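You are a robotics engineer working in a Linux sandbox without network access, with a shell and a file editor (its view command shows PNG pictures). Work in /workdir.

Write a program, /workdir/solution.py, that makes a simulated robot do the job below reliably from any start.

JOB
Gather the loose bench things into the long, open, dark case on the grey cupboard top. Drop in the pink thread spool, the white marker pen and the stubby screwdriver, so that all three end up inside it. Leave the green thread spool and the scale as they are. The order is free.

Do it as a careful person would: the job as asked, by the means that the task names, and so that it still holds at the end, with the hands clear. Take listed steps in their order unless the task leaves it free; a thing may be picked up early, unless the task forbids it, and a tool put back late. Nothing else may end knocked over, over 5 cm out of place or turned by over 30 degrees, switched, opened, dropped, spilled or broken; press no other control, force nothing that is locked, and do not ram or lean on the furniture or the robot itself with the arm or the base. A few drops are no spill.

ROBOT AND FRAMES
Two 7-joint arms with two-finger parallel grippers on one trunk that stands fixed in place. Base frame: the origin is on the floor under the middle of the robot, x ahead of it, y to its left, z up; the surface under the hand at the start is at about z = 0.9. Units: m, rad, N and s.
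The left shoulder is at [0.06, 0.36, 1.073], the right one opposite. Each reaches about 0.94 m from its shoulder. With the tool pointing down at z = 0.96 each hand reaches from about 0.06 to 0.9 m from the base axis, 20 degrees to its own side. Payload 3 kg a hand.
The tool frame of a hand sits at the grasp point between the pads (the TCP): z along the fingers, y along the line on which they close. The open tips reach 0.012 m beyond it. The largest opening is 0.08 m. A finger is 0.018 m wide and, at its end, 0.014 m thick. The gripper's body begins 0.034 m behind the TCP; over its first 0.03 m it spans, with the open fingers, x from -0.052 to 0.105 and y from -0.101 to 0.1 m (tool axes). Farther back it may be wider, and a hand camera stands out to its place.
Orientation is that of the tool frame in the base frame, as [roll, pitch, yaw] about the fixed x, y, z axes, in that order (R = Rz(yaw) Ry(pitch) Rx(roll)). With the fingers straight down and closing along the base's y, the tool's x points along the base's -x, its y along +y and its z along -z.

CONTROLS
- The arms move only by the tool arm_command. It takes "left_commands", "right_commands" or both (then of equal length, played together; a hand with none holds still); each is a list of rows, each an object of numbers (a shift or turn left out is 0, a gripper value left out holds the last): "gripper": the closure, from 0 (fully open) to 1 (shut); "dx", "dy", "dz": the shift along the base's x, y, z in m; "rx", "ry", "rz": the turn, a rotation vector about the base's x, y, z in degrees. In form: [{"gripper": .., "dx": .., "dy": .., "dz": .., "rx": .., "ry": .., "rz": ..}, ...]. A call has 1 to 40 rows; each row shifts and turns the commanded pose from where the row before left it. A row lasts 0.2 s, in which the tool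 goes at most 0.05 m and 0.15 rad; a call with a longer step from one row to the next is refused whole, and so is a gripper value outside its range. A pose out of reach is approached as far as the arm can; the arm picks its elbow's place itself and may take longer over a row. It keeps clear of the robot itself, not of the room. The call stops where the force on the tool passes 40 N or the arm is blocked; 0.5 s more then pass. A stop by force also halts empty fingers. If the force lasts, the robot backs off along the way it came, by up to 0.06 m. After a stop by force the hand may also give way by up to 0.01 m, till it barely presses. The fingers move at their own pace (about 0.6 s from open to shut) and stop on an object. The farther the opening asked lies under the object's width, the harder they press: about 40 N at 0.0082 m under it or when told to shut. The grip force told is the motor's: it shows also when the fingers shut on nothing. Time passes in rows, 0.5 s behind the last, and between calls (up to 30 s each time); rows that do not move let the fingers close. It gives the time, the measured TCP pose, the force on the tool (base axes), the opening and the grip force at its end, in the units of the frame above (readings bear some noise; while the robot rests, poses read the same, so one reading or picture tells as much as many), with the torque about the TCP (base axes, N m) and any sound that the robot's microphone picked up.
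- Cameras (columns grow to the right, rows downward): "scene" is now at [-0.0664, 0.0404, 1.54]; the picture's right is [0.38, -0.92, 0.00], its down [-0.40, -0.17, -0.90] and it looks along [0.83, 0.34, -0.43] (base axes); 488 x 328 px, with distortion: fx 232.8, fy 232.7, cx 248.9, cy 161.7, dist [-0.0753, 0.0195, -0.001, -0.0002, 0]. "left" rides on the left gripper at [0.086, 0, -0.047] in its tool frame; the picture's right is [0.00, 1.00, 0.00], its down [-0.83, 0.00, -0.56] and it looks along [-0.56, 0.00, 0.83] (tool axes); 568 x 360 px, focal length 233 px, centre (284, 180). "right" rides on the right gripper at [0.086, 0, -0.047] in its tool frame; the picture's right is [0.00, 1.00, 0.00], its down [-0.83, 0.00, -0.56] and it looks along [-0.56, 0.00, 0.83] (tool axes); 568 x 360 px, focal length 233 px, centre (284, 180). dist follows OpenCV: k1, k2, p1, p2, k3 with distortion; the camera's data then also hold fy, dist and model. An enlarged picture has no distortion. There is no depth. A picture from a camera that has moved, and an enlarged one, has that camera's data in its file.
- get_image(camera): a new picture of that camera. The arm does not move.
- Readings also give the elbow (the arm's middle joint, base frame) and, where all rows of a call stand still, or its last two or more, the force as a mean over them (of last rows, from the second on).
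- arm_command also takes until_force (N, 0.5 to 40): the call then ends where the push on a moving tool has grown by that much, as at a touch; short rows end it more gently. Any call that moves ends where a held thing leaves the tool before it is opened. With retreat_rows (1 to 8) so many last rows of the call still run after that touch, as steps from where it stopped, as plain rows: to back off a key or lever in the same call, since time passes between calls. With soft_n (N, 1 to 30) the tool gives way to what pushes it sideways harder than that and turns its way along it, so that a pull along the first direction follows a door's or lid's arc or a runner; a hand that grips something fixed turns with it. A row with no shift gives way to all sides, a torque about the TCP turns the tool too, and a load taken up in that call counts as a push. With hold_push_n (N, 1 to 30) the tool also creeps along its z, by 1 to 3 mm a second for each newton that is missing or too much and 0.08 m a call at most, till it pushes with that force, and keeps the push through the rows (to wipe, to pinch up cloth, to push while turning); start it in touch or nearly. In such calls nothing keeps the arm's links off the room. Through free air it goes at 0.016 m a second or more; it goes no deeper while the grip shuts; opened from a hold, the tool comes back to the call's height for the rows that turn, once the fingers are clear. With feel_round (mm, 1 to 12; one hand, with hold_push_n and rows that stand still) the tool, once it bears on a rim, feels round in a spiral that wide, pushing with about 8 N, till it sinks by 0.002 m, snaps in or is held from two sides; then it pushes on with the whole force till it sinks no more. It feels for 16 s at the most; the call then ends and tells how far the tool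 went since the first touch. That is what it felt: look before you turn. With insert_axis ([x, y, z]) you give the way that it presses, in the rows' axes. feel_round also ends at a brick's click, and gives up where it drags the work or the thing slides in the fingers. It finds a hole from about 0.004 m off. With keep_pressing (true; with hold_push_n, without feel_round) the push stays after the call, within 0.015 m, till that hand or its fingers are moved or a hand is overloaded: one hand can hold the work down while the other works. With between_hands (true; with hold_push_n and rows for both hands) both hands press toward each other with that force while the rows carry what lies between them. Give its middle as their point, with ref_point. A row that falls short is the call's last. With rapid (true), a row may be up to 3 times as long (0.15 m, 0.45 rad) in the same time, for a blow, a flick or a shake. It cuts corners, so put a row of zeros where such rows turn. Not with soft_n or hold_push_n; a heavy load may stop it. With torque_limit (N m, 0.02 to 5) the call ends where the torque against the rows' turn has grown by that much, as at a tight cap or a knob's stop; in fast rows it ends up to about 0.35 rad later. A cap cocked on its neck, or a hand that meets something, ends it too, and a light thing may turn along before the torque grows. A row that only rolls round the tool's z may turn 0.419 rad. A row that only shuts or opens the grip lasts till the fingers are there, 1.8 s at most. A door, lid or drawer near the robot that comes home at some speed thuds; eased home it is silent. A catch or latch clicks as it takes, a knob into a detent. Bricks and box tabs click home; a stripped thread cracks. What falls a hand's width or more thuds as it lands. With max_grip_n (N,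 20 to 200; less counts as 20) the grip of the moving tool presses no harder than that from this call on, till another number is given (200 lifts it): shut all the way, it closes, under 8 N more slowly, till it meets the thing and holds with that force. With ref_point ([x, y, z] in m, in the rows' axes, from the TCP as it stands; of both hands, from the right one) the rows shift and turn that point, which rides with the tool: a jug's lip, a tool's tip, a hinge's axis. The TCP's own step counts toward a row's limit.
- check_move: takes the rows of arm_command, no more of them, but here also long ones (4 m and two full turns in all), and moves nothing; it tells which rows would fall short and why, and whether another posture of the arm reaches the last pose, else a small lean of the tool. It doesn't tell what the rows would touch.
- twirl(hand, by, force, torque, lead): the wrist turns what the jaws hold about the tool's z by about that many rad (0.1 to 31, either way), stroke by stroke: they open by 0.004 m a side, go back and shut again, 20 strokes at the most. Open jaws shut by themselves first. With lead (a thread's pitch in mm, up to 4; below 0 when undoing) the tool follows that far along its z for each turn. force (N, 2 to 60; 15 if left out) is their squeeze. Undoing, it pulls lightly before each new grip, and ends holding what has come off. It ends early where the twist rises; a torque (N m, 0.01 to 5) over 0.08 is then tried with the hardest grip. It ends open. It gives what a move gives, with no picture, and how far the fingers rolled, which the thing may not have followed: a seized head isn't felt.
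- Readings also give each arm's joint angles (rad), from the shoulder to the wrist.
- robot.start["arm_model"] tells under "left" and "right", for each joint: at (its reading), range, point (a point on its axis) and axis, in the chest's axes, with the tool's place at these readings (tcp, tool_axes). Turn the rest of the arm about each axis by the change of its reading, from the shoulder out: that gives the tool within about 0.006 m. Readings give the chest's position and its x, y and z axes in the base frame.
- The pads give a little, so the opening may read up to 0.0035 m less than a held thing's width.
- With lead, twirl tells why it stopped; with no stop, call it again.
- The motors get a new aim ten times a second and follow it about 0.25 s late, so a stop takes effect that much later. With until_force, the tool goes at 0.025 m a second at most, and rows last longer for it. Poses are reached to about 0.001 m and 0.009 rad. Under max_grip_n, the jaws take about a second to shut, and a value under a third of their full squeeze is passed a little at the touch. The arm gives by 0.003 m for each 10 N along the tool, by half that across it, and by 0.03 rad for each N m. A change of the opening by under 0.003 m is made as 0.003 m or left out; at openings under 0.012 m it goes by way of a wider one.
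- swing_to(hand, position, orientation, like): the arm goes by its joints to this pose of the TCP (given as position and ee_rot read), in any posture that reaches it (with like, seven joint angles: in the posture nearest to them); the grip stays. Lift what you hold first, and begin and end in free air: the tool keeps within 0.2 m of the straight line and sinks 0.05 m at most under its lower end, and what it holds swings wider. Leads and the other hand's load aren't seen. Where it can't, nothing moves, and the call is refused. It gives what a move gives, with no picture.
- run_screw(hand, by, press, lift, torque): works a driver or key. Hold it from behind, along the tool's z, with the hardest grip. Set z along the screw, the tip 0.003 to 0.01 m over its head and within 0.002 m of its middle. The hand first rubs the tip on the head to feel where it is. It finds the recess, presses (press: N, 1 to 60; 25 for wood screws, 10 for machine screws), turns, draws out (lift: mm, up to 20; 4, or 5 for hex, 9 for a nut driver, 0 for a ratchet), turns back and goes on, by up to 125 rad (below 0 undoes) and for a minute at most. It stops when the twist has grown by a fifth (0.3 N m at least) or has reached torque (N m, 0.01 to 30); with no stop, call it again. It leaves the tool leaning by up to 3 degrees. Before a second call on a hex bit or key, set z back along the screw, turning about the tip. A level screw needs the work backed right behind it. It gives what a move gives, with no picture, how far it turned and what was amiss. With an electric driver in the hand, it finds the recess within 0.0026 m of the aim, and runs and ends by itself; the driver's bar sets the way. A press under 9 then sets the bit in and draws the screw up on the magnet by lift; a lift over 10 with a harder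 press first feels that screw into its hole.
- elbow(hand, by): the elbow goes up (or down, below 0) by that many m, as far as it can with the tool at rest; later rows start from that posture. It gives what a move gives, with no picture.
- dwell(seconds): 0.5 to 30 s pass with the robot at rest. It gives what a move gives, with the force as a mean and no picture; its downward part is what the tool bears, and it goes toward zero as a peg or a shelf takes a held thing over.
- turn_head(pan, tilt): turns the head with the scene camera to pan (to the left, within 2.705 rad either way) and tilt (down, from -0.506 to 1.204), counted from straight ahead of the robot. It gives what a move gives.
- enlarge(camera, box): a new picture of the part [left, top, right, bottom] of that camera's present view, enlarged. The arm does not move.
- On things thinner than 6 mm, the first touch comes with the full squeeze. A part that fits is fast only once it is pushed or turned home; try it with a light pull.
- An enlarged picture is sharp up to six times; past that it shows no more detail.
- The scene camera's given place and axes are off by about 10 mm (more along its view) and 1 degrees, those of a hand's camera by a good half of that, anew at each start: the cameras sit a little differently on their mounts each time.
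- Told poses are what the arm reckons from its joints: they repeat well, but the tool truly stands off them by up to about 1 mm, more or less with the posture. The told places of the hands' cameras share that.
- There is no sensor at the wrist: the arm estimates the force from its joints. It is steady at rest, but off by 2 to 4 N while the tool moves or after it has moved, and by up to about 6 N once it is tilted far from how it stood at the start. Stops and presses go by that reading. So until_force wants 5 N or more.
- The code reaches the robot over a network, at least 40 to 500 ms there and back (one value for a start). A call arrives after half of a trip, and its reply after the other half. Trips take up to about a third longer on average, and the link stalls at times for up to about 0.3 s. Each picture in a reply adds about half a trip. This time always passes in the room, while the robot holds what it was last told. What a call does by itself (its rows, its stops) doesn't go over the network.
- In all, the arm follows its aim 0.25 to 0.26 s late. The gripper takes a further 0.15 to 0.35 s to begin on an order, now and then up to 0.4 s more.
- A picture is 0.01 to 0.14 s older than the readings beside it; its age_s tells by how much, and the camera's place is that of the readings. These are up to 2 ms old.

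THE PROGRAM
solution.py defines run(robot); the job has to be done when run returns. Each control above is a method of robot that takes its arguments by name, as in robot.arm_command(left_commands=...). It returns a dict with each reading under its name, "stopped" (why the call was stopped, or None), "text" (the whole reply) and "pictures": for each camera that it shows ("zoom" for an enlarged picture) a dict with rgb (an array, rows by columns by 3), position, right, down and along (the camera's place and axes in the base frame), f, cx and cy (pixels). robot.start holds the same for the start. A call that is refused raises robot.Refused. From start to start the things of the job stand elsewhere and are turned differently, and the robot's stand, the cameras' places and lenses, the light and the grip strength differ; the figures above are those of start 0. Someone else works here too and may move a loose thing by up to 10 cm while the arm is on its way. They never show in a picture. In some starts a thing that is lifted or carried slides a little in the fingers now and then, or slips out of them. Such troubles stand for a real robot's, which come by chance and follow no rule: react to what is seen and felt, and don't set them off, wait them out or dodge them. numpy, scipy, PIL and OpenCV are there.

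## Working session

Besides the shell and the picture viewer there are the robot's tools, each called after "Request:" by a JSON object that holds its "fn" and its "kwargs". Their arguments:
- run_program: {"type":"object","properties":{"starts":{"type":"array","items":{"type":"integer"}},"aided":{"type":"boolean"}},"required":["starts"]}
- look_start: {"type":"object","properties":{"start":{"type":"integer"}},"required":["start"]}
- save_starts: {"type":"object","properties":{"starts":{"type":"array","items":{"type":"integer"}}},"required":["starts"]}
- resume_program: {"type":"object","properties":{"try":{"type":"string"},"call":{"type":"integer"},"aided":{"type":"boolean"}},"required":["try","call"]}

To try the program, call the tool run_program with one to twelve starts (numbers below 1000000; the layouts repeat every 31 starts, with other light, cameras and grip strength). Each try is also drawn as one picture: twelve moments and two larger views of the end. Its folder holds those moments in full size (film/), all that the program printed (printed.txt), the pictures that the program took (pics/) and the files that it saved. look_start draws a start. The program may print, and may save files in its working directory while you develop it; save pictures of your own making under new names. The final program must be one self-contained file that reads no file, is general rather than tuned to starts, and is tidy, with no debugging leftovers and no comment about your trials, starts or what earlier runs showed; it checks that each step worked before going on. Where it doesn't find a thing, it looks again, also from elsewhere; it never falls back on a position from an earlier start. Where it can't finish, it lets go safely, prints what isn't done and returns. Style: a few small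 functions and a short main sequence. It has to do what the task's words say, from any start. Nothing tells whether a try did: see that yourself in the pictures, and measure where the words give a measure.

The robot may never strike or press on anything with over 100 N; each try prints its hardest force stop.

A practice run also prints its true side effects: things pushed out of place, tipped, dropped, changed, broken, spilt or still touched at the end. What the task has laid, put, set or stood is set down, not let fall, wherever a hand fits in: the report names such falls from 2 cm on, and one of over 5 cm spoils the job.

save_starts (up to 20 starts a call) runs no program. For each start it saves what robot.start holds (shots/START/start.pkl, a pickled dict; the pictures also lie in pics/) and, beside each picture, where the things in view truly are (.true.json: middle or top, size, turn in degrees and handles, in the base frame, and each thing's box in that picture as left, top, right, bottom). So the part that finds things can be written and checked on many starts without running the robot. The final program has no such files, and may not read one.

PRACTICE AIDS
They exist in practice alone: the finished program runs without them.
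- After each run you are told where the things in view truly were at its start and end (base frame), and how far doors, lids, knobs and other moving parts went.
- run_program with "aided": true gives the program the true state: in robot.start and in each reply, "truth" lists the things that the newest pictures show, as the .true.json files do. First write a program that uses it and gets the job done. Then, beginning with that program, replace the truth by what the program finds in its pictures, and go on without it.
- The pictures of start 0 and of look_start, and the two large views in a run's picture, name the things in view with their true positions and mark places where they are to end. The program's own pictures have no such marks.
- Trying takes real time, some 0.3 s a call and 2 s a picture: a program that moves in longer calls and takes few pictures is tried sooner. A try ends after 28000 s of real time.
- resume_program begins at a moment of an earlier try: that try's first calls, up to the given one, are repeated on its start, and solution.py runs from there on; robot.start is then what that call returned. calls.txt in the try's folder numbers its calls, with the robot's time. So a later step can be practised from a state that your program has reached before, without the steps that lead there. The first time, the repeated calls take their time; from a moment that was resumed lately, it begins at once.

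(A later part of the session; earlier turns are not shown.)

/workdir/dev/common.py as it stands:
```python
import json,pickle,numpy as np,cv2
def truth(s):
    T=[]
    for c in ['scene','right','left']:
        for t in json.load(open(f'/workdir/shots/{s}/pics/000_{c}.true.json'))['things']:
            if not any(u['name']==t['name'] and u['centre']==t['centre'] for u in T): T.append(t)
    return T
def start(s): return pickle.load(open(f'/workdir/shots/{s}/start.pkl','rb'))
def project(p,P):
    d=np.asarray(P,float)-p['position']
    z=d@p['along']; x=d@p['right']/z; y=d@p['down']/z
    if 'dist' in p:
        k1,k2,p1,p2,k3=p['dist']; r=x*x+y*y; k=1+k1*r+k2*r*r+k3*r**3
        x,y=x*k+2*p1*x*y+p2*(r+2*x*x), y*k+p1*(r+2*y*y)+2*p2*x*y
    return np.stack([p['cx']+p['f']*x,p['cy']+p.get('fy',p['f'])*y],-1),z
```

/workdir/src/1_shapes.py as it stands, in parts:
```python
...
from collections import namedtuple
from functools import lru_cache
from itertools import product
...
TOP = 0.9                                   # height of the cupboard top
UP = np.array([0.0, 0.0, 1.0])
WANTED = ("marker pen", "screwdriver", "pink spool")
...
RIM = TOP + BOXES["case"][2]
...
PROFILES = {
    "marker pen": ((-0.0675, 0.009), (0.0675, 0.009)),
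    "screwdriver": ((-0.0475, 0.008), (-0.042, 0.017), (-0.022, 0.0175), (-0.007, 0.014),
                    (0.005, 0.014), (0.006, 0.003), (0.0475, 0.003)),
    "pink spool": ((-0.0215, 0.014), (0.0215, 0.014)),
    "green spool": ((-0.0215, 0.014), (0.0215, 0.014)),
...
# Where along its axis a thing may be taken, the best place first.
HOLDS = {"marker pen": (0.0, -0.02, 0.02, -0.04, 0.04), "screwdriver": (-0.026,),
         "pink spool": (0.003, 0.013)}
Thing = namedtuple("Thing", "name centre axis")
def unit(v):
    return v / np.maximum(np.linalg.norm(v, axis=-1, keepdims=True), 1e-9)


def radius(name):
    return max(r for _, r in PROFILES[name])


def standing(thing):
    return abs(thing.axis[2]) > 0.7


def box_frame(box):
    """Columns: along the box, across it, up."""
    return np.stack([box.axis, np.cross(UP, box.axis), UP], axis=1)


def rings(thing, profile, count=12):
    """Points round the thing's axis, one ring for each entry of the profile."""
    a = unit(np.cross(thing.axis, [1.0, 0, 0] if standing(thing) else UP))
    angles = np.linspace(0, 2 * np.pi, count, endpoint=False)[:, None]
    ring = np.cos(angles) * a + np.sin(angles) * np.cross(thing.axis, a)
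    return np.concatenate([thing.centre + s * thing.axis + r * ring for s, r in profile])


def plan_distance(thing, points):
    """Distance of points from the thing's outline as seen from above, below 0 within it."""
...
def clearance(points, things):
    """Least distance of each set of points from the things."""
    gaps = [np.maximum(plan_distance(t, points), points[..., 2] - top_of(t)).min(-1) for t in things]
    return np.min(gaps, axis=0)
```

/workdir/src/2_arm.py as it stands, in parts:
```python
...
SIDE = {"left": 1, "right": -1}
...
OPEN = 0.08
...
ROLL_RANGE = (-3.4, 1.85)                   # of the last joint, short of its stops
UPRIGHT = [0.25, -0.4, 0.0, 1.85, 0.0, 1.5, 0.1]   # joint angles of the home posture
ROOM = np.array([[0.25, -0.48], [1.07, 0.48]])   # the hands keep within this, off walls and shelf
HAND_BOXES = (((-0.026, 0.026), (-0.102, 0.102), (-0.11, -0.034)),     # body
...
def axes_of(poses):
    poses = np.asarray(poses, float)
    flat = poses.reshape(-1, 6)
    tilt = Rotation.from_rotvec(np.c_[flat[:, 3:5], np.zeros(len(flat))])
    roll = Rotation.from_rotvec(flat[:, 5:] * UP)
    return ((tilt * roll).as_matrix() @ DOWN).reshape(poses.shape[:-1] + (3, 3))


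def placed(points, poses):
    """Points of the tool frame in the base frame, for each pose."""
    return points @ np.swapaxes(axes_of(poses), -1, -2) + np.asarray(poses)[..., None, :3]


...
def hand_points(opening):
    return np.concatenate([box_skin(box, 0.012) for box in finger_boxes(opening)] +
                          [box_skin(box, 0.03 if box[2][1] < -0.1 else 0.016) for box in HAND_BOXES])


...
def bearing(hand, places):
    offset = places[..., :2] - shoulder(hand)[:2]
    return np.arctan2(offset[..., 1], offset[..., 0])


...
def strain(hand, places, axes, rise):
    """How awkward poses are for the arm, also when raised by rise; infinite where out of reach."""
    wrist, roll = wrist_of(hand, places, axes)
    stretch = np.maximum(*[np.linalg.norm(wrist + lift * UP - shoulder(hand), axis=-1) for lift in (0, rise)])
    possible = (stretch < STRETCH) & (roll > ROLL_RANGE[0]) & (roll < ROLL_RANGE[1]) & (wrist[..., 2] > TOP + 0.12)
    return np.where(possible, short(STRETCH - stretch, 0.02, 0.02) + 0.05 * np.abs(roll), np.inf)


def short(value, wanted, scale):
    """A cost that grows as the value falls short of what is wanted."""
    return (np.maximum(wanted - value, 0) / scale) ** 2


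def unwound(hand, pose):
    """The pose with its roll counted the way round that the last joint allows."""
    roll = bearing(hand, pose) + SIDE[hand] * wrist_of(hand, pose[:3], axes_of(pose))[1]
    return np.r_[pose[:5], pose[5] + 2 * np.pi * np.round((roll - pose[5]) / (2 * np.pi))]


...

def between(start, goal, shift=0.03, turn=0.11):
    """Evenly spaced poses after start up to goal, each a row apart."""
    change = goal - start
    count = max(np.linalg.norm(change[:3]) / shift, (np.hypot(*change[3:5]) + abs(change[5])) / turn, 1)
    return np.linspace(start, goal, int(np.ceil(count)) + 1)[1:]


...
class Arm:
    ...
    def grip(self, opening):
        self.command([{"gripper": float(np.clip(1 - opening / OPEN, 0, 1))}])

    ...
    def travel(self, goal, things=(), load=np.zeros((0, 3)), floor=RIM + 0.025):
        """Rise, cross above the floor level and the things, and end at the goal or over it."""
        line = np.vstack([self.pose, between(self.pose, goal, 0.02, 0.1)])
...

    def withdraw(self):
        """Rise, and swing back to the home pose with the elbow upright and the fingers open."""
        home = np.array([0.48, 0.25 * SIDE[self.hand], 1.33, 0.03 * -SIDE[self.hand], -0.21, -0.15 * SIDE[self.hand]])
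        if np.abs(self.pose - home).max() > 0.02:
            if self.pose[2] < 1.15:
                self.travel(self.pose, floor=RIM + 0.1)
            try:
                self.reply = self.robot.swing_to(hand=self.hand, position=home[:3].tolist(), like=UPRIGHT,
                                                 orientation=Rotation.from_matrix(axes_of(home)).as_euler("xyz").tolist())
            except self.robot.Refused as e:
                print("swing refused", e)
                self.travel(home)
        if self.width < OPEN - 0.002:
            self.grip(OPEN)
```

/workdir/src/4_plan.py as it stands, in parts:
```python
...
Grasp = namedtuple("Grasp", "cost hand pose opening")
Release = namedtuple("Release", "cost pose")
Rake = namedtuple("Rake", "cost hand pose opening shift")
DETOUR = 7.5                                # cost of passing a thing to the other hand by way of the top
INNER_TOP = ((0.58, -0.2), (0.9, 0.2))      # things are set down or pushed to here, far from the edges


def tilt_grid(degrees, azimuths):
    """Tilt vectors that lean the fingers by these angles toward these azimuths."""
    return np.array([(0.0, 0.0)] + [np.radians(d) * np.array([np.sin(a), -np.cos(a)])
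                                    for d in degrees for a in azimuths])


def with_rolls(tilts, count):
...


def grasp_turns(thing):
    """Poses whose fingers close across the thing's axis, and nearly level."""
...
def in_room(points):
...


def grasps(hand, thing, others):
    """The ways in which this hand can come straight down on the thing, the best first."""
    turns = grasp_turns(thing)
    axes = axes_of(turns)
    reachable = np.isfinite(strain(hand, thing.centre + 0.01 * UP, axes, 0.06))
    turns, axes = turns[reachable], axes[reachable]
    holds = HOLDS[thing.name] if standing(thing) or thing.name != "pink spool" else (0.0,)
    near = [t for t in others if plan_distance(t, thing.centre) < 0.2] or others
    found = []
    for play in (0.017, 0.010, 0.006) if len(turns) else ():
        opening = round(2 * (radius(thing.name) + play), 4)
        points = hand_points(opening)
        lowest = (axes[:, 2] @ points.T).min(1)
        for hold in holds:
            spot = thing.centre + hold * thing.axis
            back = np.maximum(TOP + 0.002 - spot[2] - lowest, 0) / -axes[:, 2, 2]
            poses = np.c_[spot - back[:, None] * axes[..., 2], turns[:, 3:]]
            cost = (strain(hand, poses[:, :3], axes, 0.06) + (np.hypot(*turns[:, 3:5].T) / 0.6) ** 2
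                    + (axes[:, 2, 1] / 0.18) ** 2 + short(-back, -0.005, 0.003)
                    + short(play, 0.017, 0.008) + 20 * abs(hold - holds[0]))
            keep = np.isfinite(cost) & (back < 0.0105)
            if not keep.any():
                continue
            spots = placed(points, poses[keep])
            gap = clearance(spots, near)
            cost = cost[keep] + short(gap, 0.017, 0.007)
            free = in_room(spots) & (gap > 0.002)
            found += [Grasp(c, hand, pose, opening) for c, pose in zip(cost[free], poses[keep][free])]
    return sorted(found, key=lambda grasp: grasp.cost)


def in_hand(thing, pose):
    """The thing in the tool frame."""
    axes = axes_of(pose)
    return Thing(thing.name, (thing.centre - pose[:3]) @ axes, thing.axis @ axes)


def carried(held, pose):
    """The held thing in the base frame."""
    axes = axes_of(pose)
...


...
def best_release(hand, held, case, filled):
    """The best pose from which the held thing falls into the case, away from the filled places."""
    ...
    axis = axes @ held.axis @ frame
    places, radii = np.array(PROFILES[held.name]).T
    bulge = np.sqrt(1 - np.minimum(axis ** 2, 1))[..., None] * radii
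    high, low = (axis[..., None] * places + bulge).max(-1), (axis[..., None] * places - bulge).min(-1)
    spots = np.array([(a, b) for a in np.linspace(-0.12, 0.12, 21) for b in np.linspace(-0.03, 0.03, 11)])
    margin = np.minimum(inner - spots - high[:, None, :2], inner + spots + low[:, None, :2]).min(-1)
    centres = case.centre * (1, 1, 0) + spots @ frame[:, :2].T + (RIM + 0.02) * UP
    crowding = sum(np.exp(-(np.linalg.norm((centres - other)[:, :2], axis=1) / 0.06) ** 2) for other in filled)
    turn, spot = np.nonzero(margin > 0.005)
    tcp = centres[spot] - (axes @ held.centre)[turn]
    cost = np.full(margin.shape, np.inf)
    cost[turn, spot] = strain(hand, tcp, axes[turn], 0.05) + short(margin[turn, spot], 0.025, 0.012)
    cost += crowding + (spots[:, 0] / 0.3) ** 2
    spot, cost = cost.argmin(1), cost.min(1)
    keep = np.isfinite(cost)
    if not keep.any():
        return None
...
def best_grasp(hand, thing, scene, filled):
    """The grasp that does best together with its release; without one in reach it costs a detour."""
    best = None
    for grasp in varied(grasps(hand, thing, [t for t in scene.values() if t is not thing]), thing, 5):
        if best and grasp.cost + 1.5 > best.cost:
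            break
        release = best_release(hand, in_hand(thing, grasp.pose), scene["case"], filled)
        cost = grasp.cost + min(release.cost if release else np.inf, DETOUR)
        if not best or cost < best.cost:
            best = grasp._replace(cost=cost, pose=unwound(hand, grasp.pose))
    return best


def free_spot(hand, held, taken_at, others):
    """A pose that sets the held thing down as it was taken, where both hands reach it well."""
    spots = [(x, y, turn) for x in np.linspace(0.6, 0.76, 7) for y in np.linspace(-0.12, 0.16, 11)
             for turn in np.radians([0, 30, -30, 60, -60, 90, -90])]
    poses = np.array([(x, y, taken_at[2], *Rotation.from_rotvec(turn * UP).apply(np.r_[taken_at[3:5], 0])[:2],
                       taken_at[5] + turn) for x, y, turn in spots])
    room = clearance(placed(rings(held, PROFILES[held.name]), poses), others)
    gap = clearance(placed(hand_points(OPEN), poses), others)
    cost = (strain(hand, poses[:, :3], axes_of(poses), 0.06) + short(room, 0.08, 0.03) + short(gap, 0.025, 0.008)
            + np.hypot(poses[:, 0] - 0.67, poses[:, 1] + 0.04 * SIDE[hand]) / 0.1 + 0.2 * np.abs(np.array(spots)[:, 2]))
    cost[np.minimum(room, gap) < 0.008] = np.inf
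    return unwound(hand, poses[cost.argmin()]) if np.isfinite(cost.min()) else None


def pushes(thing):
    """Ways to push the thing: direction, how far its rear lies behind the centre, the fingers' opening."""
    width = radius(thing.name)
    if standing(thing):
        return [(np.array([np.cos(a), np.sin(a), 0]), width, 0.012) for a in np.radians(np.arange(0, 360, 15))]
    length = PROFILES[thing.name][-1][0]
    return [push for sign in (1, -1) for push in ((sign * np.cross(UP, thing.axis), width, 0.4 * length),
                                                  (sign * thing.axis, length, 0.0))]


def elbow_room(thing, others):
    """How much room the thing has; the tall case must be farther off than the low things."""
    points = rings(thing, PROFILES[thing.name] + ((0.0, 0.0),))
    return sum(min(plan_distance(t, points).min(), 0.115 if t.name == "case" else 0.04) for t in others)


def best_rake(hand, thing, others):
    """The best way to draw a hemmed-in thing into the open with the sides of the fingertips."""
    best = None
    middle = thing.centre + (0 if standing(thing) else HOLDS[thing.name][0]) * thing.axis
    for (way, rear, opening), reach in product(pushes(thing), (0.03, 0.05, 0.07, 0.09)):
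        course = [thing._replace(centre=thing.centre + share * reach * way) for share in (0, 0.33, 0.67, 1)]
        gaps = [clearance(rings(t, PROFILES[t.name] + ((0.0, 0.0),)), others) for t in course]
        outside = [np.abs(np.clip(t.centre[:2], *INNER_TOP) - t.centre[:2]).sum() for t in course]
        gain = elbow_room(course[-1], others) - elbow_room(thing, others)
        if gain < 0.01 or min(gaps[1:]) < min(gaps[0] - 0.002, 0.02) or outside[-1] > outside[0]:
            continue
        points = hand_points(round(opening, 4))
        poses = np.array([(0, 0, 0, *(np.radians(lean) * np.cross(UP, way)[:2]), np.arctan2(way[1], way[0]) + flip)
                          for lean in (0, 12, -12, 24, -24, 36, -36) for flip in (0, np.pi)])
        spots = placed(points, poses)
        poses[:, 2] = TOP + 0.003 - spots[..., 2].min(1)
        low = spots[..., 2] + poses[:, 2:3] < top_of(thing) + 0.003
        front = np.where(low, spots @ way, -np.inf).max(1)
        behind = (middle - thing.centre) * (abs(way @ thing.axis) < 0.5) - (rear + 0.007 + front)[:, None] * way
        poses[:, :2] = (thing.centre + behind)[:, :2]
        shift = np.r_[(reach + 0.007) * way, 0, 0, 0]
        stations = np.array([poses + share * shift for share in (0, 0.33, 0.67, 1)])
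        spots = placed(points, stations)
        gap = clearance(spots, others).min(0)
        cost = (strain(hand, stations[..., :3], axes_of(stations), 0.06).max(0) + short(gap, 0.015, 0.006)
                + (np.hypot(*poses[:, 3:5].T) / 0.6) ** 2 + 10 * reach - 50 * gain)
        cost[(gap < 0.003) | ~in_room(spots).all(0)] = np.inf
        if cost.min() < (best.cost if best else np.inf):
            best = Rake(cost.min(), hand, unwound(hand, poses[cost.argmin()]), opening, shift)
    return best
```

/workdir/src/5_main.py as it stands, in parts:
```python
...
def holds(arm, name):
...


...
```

View /workdir/dev/a.png

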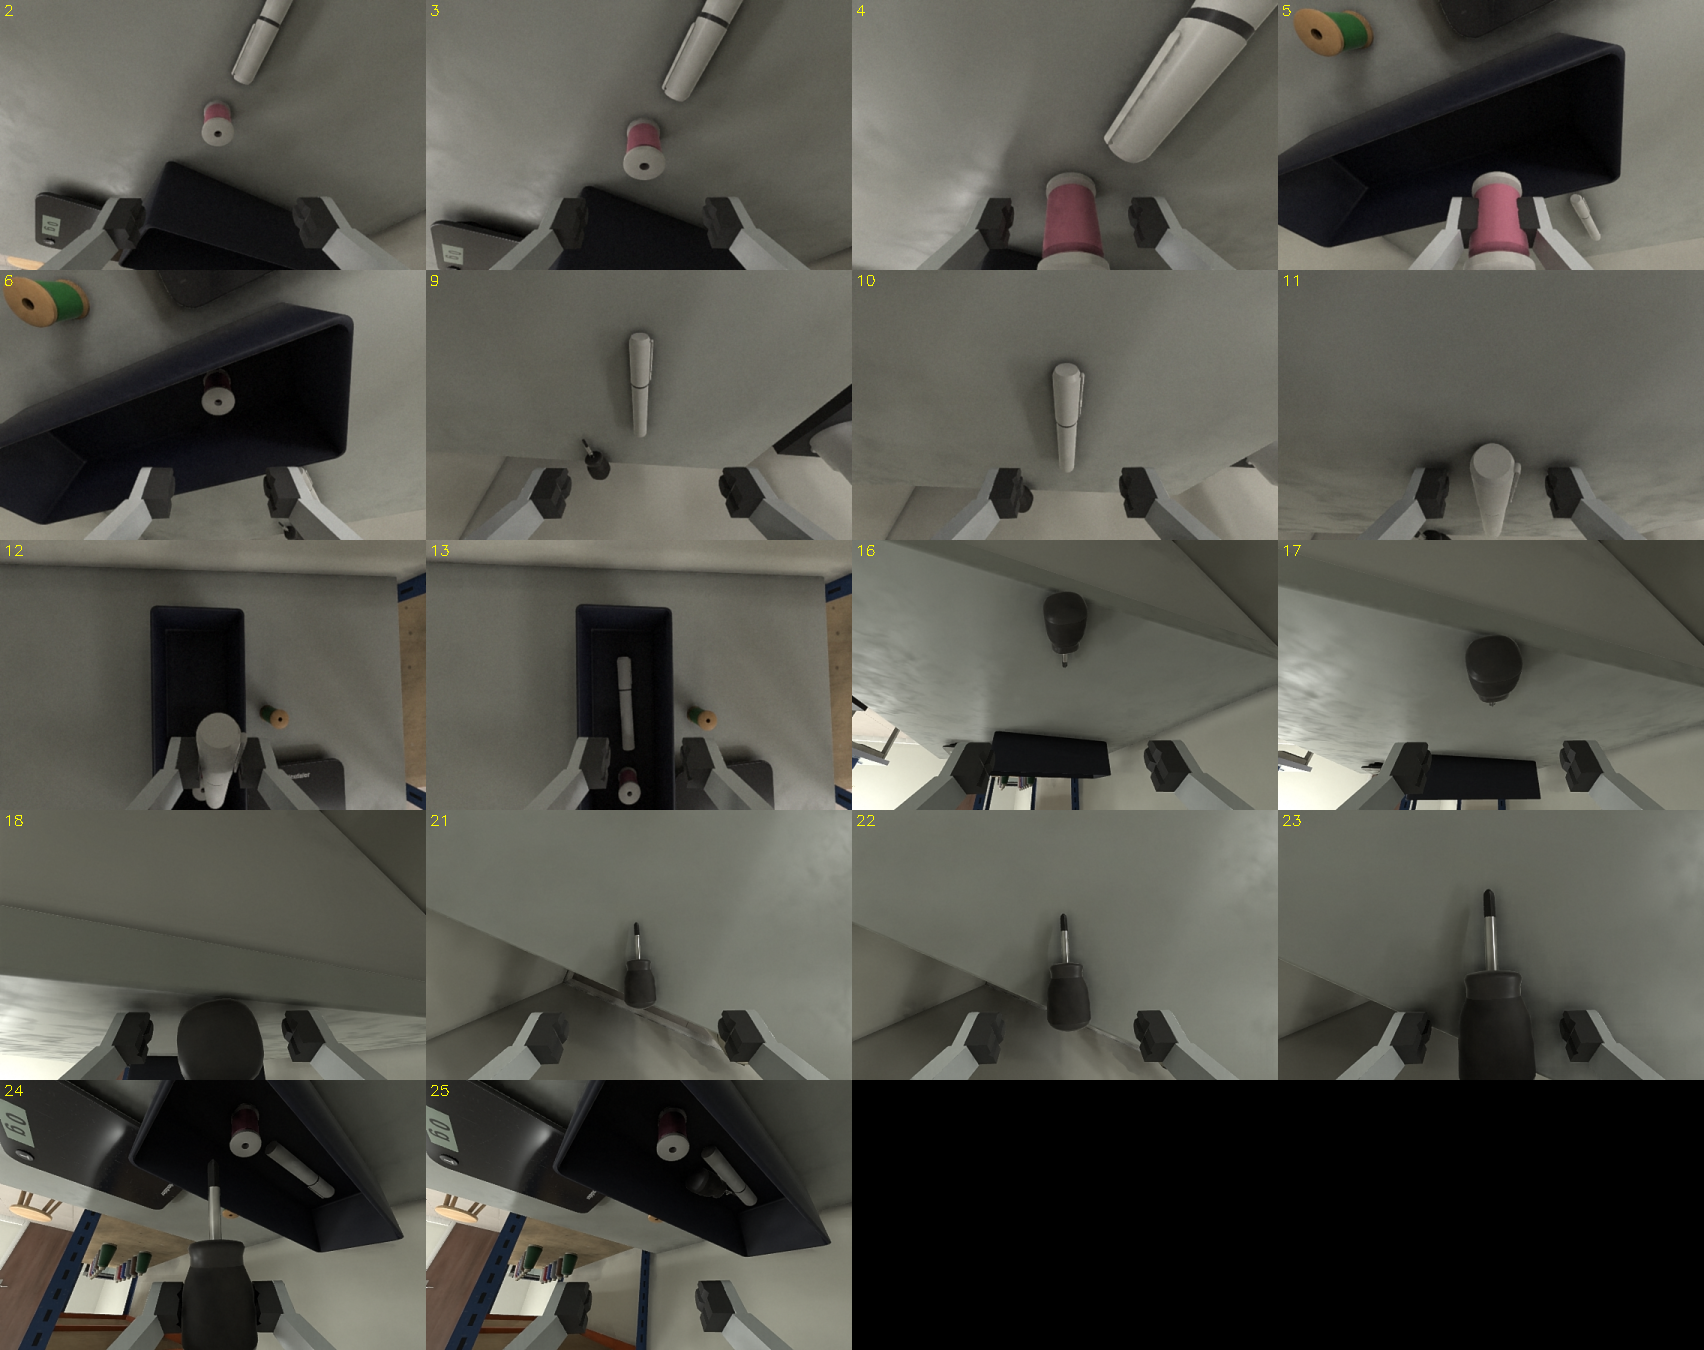

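```bash
cd /workdir; cp -r src src_v1
python3 - <<'E'
import re
p='src/2_arm.py'; s=open(p).read()
s=s.replace('''UPRIGHT = [0.25, -0.4, 0.0, 1.85, 0.0, 1.5, 0.1]   # joint angles of the home posture
''','''UPRIGHT = [0.05, -0.4, 0.0, 1.75, 0.0, 1.5, -0.3]   # joint angles of the home posture
CAMERA = np.array([0.086, 0.0, -0.047])     # the hand camera's place and view in the tool frame
SIGHT = np.array([-0.56, 0.0, 0.83])
''')
s=s[:s.index('    def withdraw')]+'''    def withdraw(self):
        """Rise, and swing to the home pose, which overlooks the top, with the elbow upright."""
        heading = -0.3 * SIDE[self.hand]
        home = np.array([0.48, 0.34 * SIDE[self.hand], 1.36, *lean(0.2, heading), heading])
        if np.abs(self.pose - home).max() > 0.02:
            self.travel(self.pose, floor=RIM + 0.1)
            orientation = Rotation.from_matrix(axes_of(home)).as_euler("xyz").tolist()
            with suppress(self.robot.Refused):
                self.reply = self.robot.swing_to(hand=self.hand, position=home[:3].tolist(),
                                                 orientation=orientation, like=UPRIGHT)
            if np.abs(self.pose - home).max() > 0.02:
                self.travel(home)
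        if self.width < OPEN - 0.002:
            self.grip(OPEN)


'''
s=s.replace('''def placed(points, poses):''','''def lean(angle, azimuth):
    """The tilt that leans the fingers by this angle toward this azimuth."""
    return angle * np.array([np.sin(azimuth), -np.cos(azimuth)])


def placed(points, poses):''')
s=s.replace('''def between(start''','''def overlook(hand, place):
    """A pose whose camera looks straight down on the place."""
    heading = bearing(hand, place)
    pose = np.r_[0, 0, 0, lean(0.6, heading), heading + np.pi]
    pose[:3] = np.r_[place[:2], TOP + 0.3] - axes_of(pose) @ CAMERA
    return unwound(hand, pose)


def between(start''')
open(p,'w').write(s)

p='src/1_shapes.py'; s=open(p).read()
s=s.replace('from functools','from contextlib import suppress\nfrom functools')
s=s.replace('''def box_frame(box):''','''def turned(vector, angle):
    """The vector turned about the vertical."""
    c, s = np.cos(angle), np.sin(angle)
    return np.array([c * vector[0] - s * vector[1], s * vector[0] + c * vector[1], *vector[2:]])


def box_frame(box):''')
open(p,'w').write(s)

p='src/4_plan.py'; s=open(p).read()
s=s.replace('''    return np.array([(0.0, 0.0)] + [np.radians(d) * np.array([np.sin(a), -np.cos(a)])
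                                    for d in degrees for a in azimuths])''','''    return np.array([(0.0, 0.0)] + [lean(np.radians(d), a) for d in degrees for a in azimuths])''')
s=s.replace('''                    + short(play, 0.017, 0.008) + 20 * abs(hold - holds[0]))''','''                    + short(-axes[:, 2] @ SIGHT, 0.8, 0.2) + short(play, 0.017, 0.008) + 30 * abs(hold - holds[0])
                    + short(SIDE[hand] * spot[1], -0.05, 0.1))''')
s=s.replace("turn, spot = np.nonzero(margin > 0.005)","turn, spot = np.nonzero(margin > 0.012)")
s=s.replace("cost = grasp.cost + min(release.cost if release else np.inf, DETOUR)","cost = grasp.cost + (release.cost if release else DETOUR)")
s=s.replace("DETOUR = 7.5 ","DETOUR = 10.0")
s=s.replace('''*Rotation.from_rotvec(turn * UP).apply(np.r_[taken_at[3:5], 0])[:2],
                       taken_at[5] + turn) for''','''*turned(taken_at[3:5], turn), taken_at[5] + turn) for''')
a=s.index('def pushes'); b=s.index('def elbow_room')
s=s[:a]+'''def pushes(thing):
    """Ways to push the thing: direction, room behind its centre, the fingers' opening, the turn it gets."""
    width = radius(thing.name)
    if standing(thing):
        return [(turned([1, 0, 0], a), width, 0.012, 0.0) for a in np.radians(np.arange(0, 360, 15))]
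    length, axis = PROFILES[thing.name][-1][0], unit(thing.axis * (1, 1, 0))
    opening = round(0.4 * length, 4)
    return [(sign * axis, length, 0.0, 0.0) for sign in (1, -1)] + [
        (sign * turned(axis, np.pi / 2 + skew), (width + abs(np.sin(skew)) * (opening / 2 + 0.014)) / np.cos(skew), opening, skew)
        for sign in (1, -1) for skew in np.radians([0, 15, -15, 30, -30, 45, -45])]


'''+s[b:]
s=s.replace("for (way, rear, opening), reach in","for (way, rear, opening, skew), reach in")
s=s.replace("course = [thing._replace(centre=thing.centre + share * reach * way) for share in (0, 0.33, 0.67, 1)]","course = [Thing(thing.name, thing.centre + share * reach * way, turned(thing.axis, share * skew))\n                  for share in (0, 0.33, 0.67, 1)]")
s=s.replace("points = hand_points(round(opening, 4))","points = hand_points(opening)")
s=s.replace('''        poses = np.array([(0, 0, 0, *(np.radians(lean) * np.cross(UP, way)[:2]), np.arctan2(way[1], way[0]) + flip)
                          for lean in (0, 12, -12, 24, -24, 36, -36) for flip in (0, np.pi)])
''','''        heading = np.arctan2(way[1], way[0])
        poses = np.array([(0, 0, 0, *(lean(ahead, heading) + lean(aside, heading + np.pi / 2)), heading + flip)
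                          for ahead in np.radians(np.arange(-36, 37, 12)) for aside in (0, 0.2, -0.2) for flip in (0, np.pi)])
''')
s=s.replace("behind = (middle - thing.centre) * (abs(way @ thing.axis) < 0.5) - (rear + 0.007 + front)[:, None] * way\n        poses[:, :2] = (thing.centre + behind)[:, :2]",
"poses[:, :2] = ((middle if opening else thing.centre) - (rear + 0.007 + front)[:, None] * way)[:, :2]")
s=s.replace("shift = np.r_[(reach + 0.007) * way, 0, 0, 0]","shift = np.r_[(reach + 0.007 + (rear - radius(thing.name) if opening else 0)) * way, 0, 0, 0]")
s=s.replace("+ 10 * reach - 50 * gain)","+ 10 * reach + abs(skew) - 50 * gain)")
open(p,'w').write(s)
E
cat > dev/plantest.py <<'E'
import sys,time; sys.path.insert(0,'/workdir/dev')
from common import *
exec(''.join(open('/workdir/src/'+f).read() for f in ['1_shapes.py','2_arm.py','4_plan.py']))
NAMES={'black case of eyelet boxes':'case','kitchen scale':'scale','marker pen':'marker pen','stubby screwdriver':'screwdriver','thread spool':'pink spool'}
def scene_of(T):
    S={}
    for t in T:
        if t['name'] not in NAMES: continue
        n=NAMES[t['name']]; a=np.radians(t['yaw'])
        if n=='pink spool' and t['yaw']==0: n='green spool'
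        S[n]=Thing(n,np.array(t['centre']),UP if 'spool' in n else np.array([np.cos(a),np.sin(a),0]))
    return S
GREEN={7:(0.96,-0.2),14:(0.93,-0.2),11:(0.91,-0.2),29:(0.86,-0.05),4:(1.0,-0.25),28:(0.96,-0.15)}
def show(s,S,n,limit):
    t0=time.time(); G=[g for g in (best_grasp(h,S[n],S,[]) for h in SIDE) if g]
    O=[t for t in S.values() if t is not S[n]]
    g=min(G,key=lambda g:g.cost) if G else None
    if g:
        r=best_release(g.hand,in_hand(S[n],g.pose),S['case'],[])
        gap=clearance(placed(hand_points(g.opening),g.pose),O)
        if g.cost>limit: print(s,n[:6],g.hand,f'{g.cost:.1f} open {g.opening} gap {gap:.3f} tilt {np.degrees(np.hypot(*g.pose[3:5])):.0f} roll {np.degrees(g.pose[5]):.0f}', r and f'| rel {r.cost:.1f} {r.pose[:3]} tilt {np.degrees(np.hypot(*r.pose[3:5])):.0f} roll {np.degrees(r.pose[5]):.0f}',f'{time.time()-t0:.1f}s')
    if not g or g.cost>12:
        t0=time.time(); R=[r for r in (best_rake(h,S[n],O) for h in SIDE) if r]
        print(s,n,'NO GRASP' if not g else '', 'rake',min(R,key=lambda r:r.cost) if R else None,f'{time.time()-t0:.1f}s')
    return g
if __name__=='__main__':
  np.set_printoptions(precision=3,suppress=True,linewidth=200)
  for s in [int(a) for a in sys.argv[2:]] or range(31):
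    S=scene_of(truth(s))
    if s in GREEN: S['green spool']=Thing('green spool',np.r_[GREEN[s],0.921],UP)
    for n in WANTED: show(s,S,n,float(sys.argv[1]))
E
export OMP_NUM_THREADS=1 OPENBLAS_NUM_THREADS=1; (python3 dev/plantest.py 6 $(seq 0 15) > /tmp/p1.txt 2>&1 & python3 dev/plantest.py 6 $(seq 16 30) > /tmp/p2.txt 2>&1; wait); cat /tmp/p1.txt /tmp/p2.txt
```

```text
4 pink s right 10.4 open 0.062 gap 0.024 tilt 16 roll 180 None 1.6s
7 pink s right 10.0 open 0.04 gap 0.004 tilt 40 roll -110 | rel 1.9 [ 0.81  -0.083  0.982] tilt 20 roll -90 0.7s
17 marker right 9.6 open 0.03 gap 0.008 tilt 0 roll 7 | rel 4.9 [0.836 0.094 1.005] tilt 42 roll 195 1.1s
19 marker pen NO GRASP rake Rake(cost=np.float64(1.4042834784646037), hand='left', pose=array([ 0.816,  0.052,  0.922, -0.161, -0.241,  0.175]), opening=0.027, shift=array([-0.044, -0.008,  0.   ,  0.   ,  0.   ,  0.   ])) 0.5s
26 screwd left 6.2 open 0.069 gap 0.011 tilt 36 roll -132 | rel 3.3 [0.83  0.18  1.009] tilt 10 roll -15 0.9s
27 marker pen NO GRASP rake None 0.3s
29 marker left 7.6 open 0.052 gap 0.005 tilt 20 roll 96 | rel 2.1 [0.826 0.199 1.022] tilt 20 roll 52 0.3s
```

```bash
cd /workdir; cat > dev/draw.py <<'E'
import sys; sys.path.insert(0,'/workdir/dev')
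from plantest import *
def draw(S,extra=()):
    xs,ys=np.meshgrid(np.arange(1.15,0.45,-.002),np.arange(0.45,-0.55,-.002),indexing='ij')
    P=np.stack([xs,ys,xs*0],-1); im=np.full(xs.shape+(3,),170,'u1')
    for n,t in S.items(): im[plan_distance(t,P)<0]={'case':(90,30,30),'scale':(30,30,30),'marker pen':(255,255,255),'screwdriver':(0,0,120),'pink spool':(200,120,255),'green spool':(0,160,0)}[n]
    for p in extra: cv2.circle(im,(int((0.45-p[1])/.002),int((1.15-p[0])/.002)),1,(0,255,255),-1)
    return im
if __name__=='__main__':
    V=[]
    for s in map(int,sys.argv[1:]):
        S=scene_of(truth(s))
        if s in GREEN: S['green spool']=Thing('green spool',np.r_[GREEN[s],0.921],UP)
        V.append(draw(S))
    cv2.imwrite('dev/a.png',np.hstack(V))
E
python3 dev/draw.py 27 19 29
```

```text
(no output)
```

View /workdir/dev/a.png

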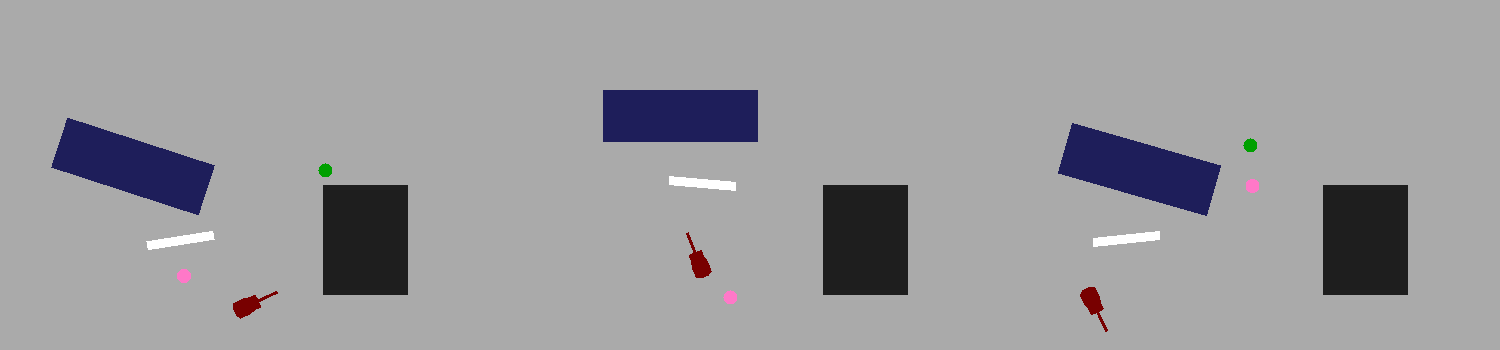

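```bash
cd /workdir; cat > dev/stress.py <<'E'
import sys; sys.path.insert(0,'/workdir/dev')
from draw import *
np.set_printoptions(precision=3,suppress=True,linewidth=200)
def base(s):
    S=scene_of(truth(s))
    if s in GREEN: S['green spool']=Thing('green spool',np.r_[GREEN[s],0.921],UP)
    return S
def perturb(S,n,rng):
    for _ in range(200):
        t=S[n]; a=rng.uniform(0,7); 
        u=Thing(n,t.centre+rng.uniform(0.03,0.1)*turned([1,0,0],a),turned(t.axis,rng.uniform(-.6,.6)))
        P=rings(u,PROFILES[n]+((0,0),)); 
        if min(plan_distance(o,P).min() for o in S.values() if o is not t)>0.02 and P[:,0].min()>0.5 and P[:,1].max()<0.36 and P[:,1].min()>-0.44: return u
    return t
def solve(S,n):
    """Only n is left; tells the steps."""
    S={k:v for k,v in S.items() if k==n or k not in WANTED}; steps=[]
    for _ in range(5):
        O=[t for t in S.values() if t.name!=n]
        G=[g for g in (best_grasp(h,S[n],S,[]) for h in SIDE) if g]
        g=min(G,key=lambda g:g.cost) if G else None
        R=[] if g and g.cost<14 else [r for r in (best_rake(h,S[n],O) for h in SIDE) if r]
        if R:
            r=min(R,key=lambda r:r.cost); way=unit(r.shift[:3]); t=S[n]
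            ax=t.axis if standing(t) or r.opening==0 else np.cross(UP,way)*np.sign(np.cross(UP,way)@t.axis)
            S[n]=Thing(n,t.centre+r.shift[:3]-0.01*way,ax); steps.append('rake %.1f'%r.cost); continue
        if not g: return steps+['STUCK'],S
        held=in_hand(S[n],g.pose)
        if best_release(g.hand,held,S['case'],[]): return steps+['%.1f'%g.cost],S
        spot=free_spot(g.hand,held,g.pose,O)
        if spot is None: return steps+['NOSPOT'],S
        S[n]=carried(held,spot); steps.append('relay')
    return steps+['LOOP'],S
if __name__=='__main__':
    V=[]; seed=int(sys.argv[1]); N=0
    for s in range(31):
        rng=np.random.default_rng(s+100*seed); S=base(s)
        for n in WANTED:
            T=dict(S); 
            if seed: T[n]=perturb(S,n,rng)
            steps,E=solve(T,n); N+=1
            if len(steps)>1 or steps[-1].isupper() or float(steps[-1])>9: print(s,n,T[n].centre,steps,flush=True)
            if steps[-1].isupper(): V.append(draw(E))
    if V: cv2.imwrite(f'dev/stress{seed}.png',np.hstack(V))
E
export OMP_NUM_THREADS=1 OPENBLAS_NUM_THREADS=1; time (python3 dev/stress.py 1 > /tmp/p1.txt 2>&1 & python3 dev/stress.py 2 > /tmp/p2.txt 2>&1; wait); cat /tmp/p1.txt /tmp/p2.txt; python3 -c "
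import sys; sys.path.insert(0,'dev')
from stress import *
print(solve(base(27),'marker pen')[0])"
```

```text
0 screwdriver [ 0.837 -0.02   0.916] ['relay', '3.2']
4 pink spool [ 0.892 -0.267  0.921] ['relay', '3.0']
16 marker pen [ 0.904 -0.034  0.909] ['STUCK']
21 marker pen [0.784 0.176 0.909] ['9.8']
28 screwdriver [0.711 0.268 0.916] ['9.3']
4 pink spool [ 0.912 -0.194  0.921] ['relay', '3.0']
14 screwdriver [0.78  0.202 0.916] ['STUCK']
16 marker pen [ 0.951 -0.106  0.909] ['STUCK']
19 marker pen [ 0.789 -0.004  0.909] ['rake -1.6', '4.0']
27 marker pen [0.673 0.144 0.909] ['rake 1.5', '3.0']
30 marker pen [0.749 0.084 0.909] ['STUCK']
['STUCK']
real	2m24.884s
user	4m22.872s
sys	0m22.107s
```

```bash
cd /workdir; python3 -c "
import cv2,numpy as np
cv2.imwrite('dev/a.png',np.hstack([cv2.imread('dev/stress1.png'),cv2.imread('dev/stress2.png')]))"
```

```text
(no output)
```

View /workdir/dev/a.png

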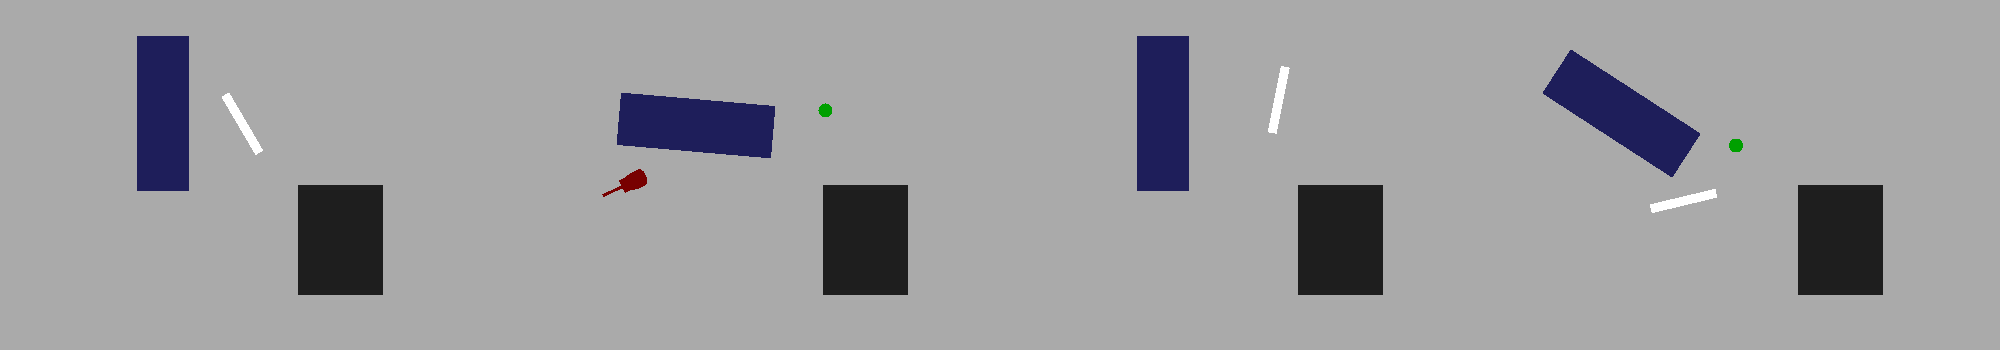

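```bash
cd /workdir; python3 - <<'E'
p='src/4_plan.py'; s=open(p).read()
s=s.replace('''Rake = namedtuple("Rake", "cost hand pose opening shift")''','''Nudge = namedtuple("Nudge", "cost hand pose shift")''')
s=s.replace('''INNER_TOP = ((0.58, -0.2), (0.9, 0.2))      # things are set down or pushed to here, far from the edges
''','''HOPELESS = 20.0                             # cost of a thing that no grasp reaches
INNER_TOP = ((0.58, -0.3), (0.9, 0.2))      # things are pushed no farther out than this, far from the edges
''')
s=s.replace('''    reachable = np.isfinite(strain(hand, thing.centre + 0.01 * UP, axes, 0.06))
    turns, axes = turns[reachable], axes[reachable]
''','')
a=s.index('def grasps('); b=s.index('def in_hand')
s=s[:a]+'''def grasps(hand, thing, others):
    """The ways in which this hand can come straight down on the thing, the best first."""
    turns = grasp_turns(thing)
    axes = axes_of(turns)
    holds = HOLDS[thing.name] if standing(thing) or thing.name != "pink spool" else (0.0,)
    near = [t for t in others if plan_distance(t, thing.centre) < 0.2] or others
    found = []
    for play in (0.017, 0.010, 0.006):
        opening = round(2 * (radius(thing.name) + play), 4)
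        points = hand_points(opening)
        lowest = (axes[:, 2] @ points.T).min(1)
        for hold in holds:
            spot = thing.centre + hold * thing.axis
            back = np.maximum(TOP + 0.002 - spot[2] - lowest, 0) / -axes[:, 2, 2]
            poses = np.c_[spot - back[:, None] * axes[..., 2], turns[:, 3:]]
            cost = (strain(hand, poses[:, :3], axes, 0.06) + (np.hypot(*turns[:, 3:5].T) / 0.6) ** 2
                    + (axes[:, 2, 1] / 0.18) ** 2 + short(-axes[:, 2] @ SIGHT, 0.8, 0.2) + short(-back, -0.005, 0.003)
                    + short(play, 0.017, 0.008) + ((hold - holds[0]) / 0.03) ** 2 + short(SIDE[hand] * spot[1], -0.05, 0.1))
            keep = np.isfinite(cost) & (back < 0.0105)
            spots = placed(points, poses[keep])
            gap = clearance(spots, near)
            cost = cost[keep] + short(gap, 0.017, 0.007)
            free = in_room(spots) & (gap > 0.002)
            found += [Grasp(c, hand, pose, opening) for c, pose in zip(cost[free], poses[keep][free])]
    return sorted(found, key=lambda grasp: grasp.cost)


'''+s[b:]
a=s.index('def pushes')
s=s[:a]+'''def pushes(thing):
    """Ways to push the thing: the point touched, the direction, and the thing's turn for each metre."""
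    if standing(thing):
        return [(thing.centre - radius(thing.name) * way, way, 0.0)
                for way in (turned([1, 0, 0], a) for a in np.radians(np.arange(0, 360, 30)))]
    places, radii = zip(*PROFILES[thing.name])
    axis, rests_at, found = unit(thing.axis * (1, 1, 0)), HOLDS[thing.name][0], []
    for sign in (1, -1):
        found.append((thing.centre - sign * places[-1] * axis, sign * axis, 0.0))
        way = sign * np.cross(UP, axis)
        for place in np.linspace(-0.7, 0.7, 5) * places[-1]:
            lever = place - rests_at
            found.append((thing.centre + place * axis - np.interp(place, places, radii) * way, way,
                          sign * lever / (lever ** 2 + 0.03 ** 2)))
    return found


def pushed(thing, point, shift, turn):
    """The thing after the point touched has been shifted, and the thing turned about it."""
    return Thing(thing.name, point + shift + turned(thing.centre - point, turn), turned(thing.axis, turn))


def awkwardness(thing, others):
    """The cost of the easiest grasp; less, too, the farther the thing is from the rest and the nearer the robot."""
    easiest = min([HOPELESS] + [grasp.cost for hand in SIDE for grasp in grasps(hand, thing, others)[:1]])
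    return easiest + 20 * thing.centre[0] - 40 * sum(min(plan_distance(t, thing.centre), 0.12) for t in others)


def best_stroke(hand, thing, others, point, shift):
    """The best pose from which the shut fingers come down behind the point and push it by shift."""
    way, points = unit(shift), hand_points(0.0)
    poses = with_rolls(tilt_grid((10, 20, 32, 44), np.radians(np.arange(0, 360, 30))), 24)
    axes = axes_of(poses)
    poses[:, :2] = (point - 0.024 * way - 0.008 * axes[..., 2])[:, :2]
    poses[:, 2] = TOP + 0.003 - (axes[:, 2] @ points.T).min(1)
    shift = shift + 0.012 * way
    cost = np.maximum(*[strain(hand, poses[:, :3] + share * shift, axes, 0.06) for share in (0, 1)])
    keep = np.isfinite(cost) & (poses[:, 2] < TOP + 0.019)
    spots = placed(points, poses[keep])
    gap = np.min([clearance(spots + share * shift, others) for share in (0, 0.5, 1)], axis=0)
    cost = cost[keep] + short(gap, 0.017, 0.006) + (np.hypot(*poses[keep, 3:5].T) / 0.6) ** 2
    cost[(np.minimum(gap, clearance(spots, [thing])) < 0.004) | ~in_room(spots) | ~in_room(spots + shift)] = np.inf
    if np.isfinite(cost).any():
        return Nudge(cost.min(), hand, unwound(hand, poses[keep][cost.argmin()]), np.r_[shift, 0, 0, 0])
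    return None


def best_nudge(thing, others):
    """The best push that gets a hemmed-in thing to where a hand can take it."""
    outcomes, best = [], None
    for (point, way, turn), reach in product(pushes(thing), (0.025, 0.05, 0.075)):
        course = [pushed(thing, point, step * way, step * turn) for step in np.linspace(0, reach, 4)]
        gaps = [clearance(rings(t, PROFILES[t.name] + ((0.0, 0.0),)), others) for t in course]
        outside = [np.abs(np.clip(t.centre[:2], *INNER_TOP) - t.centre[:2]).sum() for t in course]
        if min(gaps[1:]) > min(gaps[0] - 0.002, 0.012) and outside[-1] < outside[0] + 0.01 and abs(reach * turn) < 1:
            outcomes.append((awkwardness(course[-1], others) + 20 * reach, point, reach * way))
    present = awkwardness(thing, others)
    for cost, point, shift in sorted(outcomes, key=lambda outcome: outcome[0]):
        if cost > present or (best and cost - present > best.cost):
            break
        for stroke in filter(None, (best_stroke(hand, thing, others, point, shift) for hand in SIDE)):
            if not best or stroke.cost + cost - present < best.cost:
                best = stroke._replace(cost=stroke.cost + cost - present)
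                best_nudge.out=pushed(thing,point,shift,[t for p,w,t in pushes(thing) if np.allclose(p,point) and np.allclose(w,unit(shift))][0]*np.linalg.norm(shift)) #DEV
    return best


'''
open(p,'w').write(s)
p='src/1_shapes.py'; s=open(p).read()
s=s.replace('(0.0, -0.02, 0.02, -0.04, 0.04)','(0.0, -0.018, 0.018, -0.035, 0.035, -0.05, 0.05)')
open(p,'w').write(s)
p='dev/stress.py'; s=open(p).read()
a=s.index("        R=[] if"); b=s.index("        if not g: return")
s=s[:a]+'''        t0=time.time(); r=None if g and g.cost<12 else best_nudge(S[n],O)
        if r:
            S[n]=best_nudge.out; steps.append('nudge %.1f tilt %.0f %s %.0fs'%(r.cost,np.degrees(np.hypot(*r.pose[3:5])),r.shift[:2],time.time()-t0)); continue
'''+s[b:]
open(p,'w').write(s)
E
export OMP_NUM_THREADS=1 OPENBLAS_NUM_THREADS=1; time (python3 dev/stress.py 0 > /tmp/p1.txt 2>&1 & python3 dev/stress.py 2 > /tmp/p2.txt 2>&1; wait); cat /tmp/p1.txt /tmp/p2.txt
```

```text
4 pink spool [ 0.867 -0.214  0.921] ['relay', '3.0']
7 pink spool [ 0.907 -0.193  0.921] ['9.8']
17 marker pen [ 0.663 -0.161  0.909] ['9.7']
19 marker pen [0.784 0.046 0.909] ['nudge -21.1 tilt 20 [-0.087  0.008] 1s', '4.0']
27 marker pen [0.67  0.09  0.909] ['nudge -17.4 tilt 20 [-0.061 -0.01 ] 2s', '3.0']
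4 pink spool [ 0.912 -0.194  0.921] ['relay', '3.0']
14 screwdriver [0.78  0.202 0.916] ['nudge -20.6 tilt 10 [-0.056 -0.027] 1s', '3.9']
16 marker pen [ 0.951 -0.106  0.909] ['9.2']
19 marker pen [ 0.789 -0.004  0.909] ['nudge -20.8 tilt 20 [-0.083 -0.025] 1s', '4.0']
27 marker pen [0.673 0.144 0.909] ['11.5']
30 marker pen [0.749 0.084 0.909] ['11.8']
real	2m5.789s
user	3m44.268s
sys	0m20.095s
```

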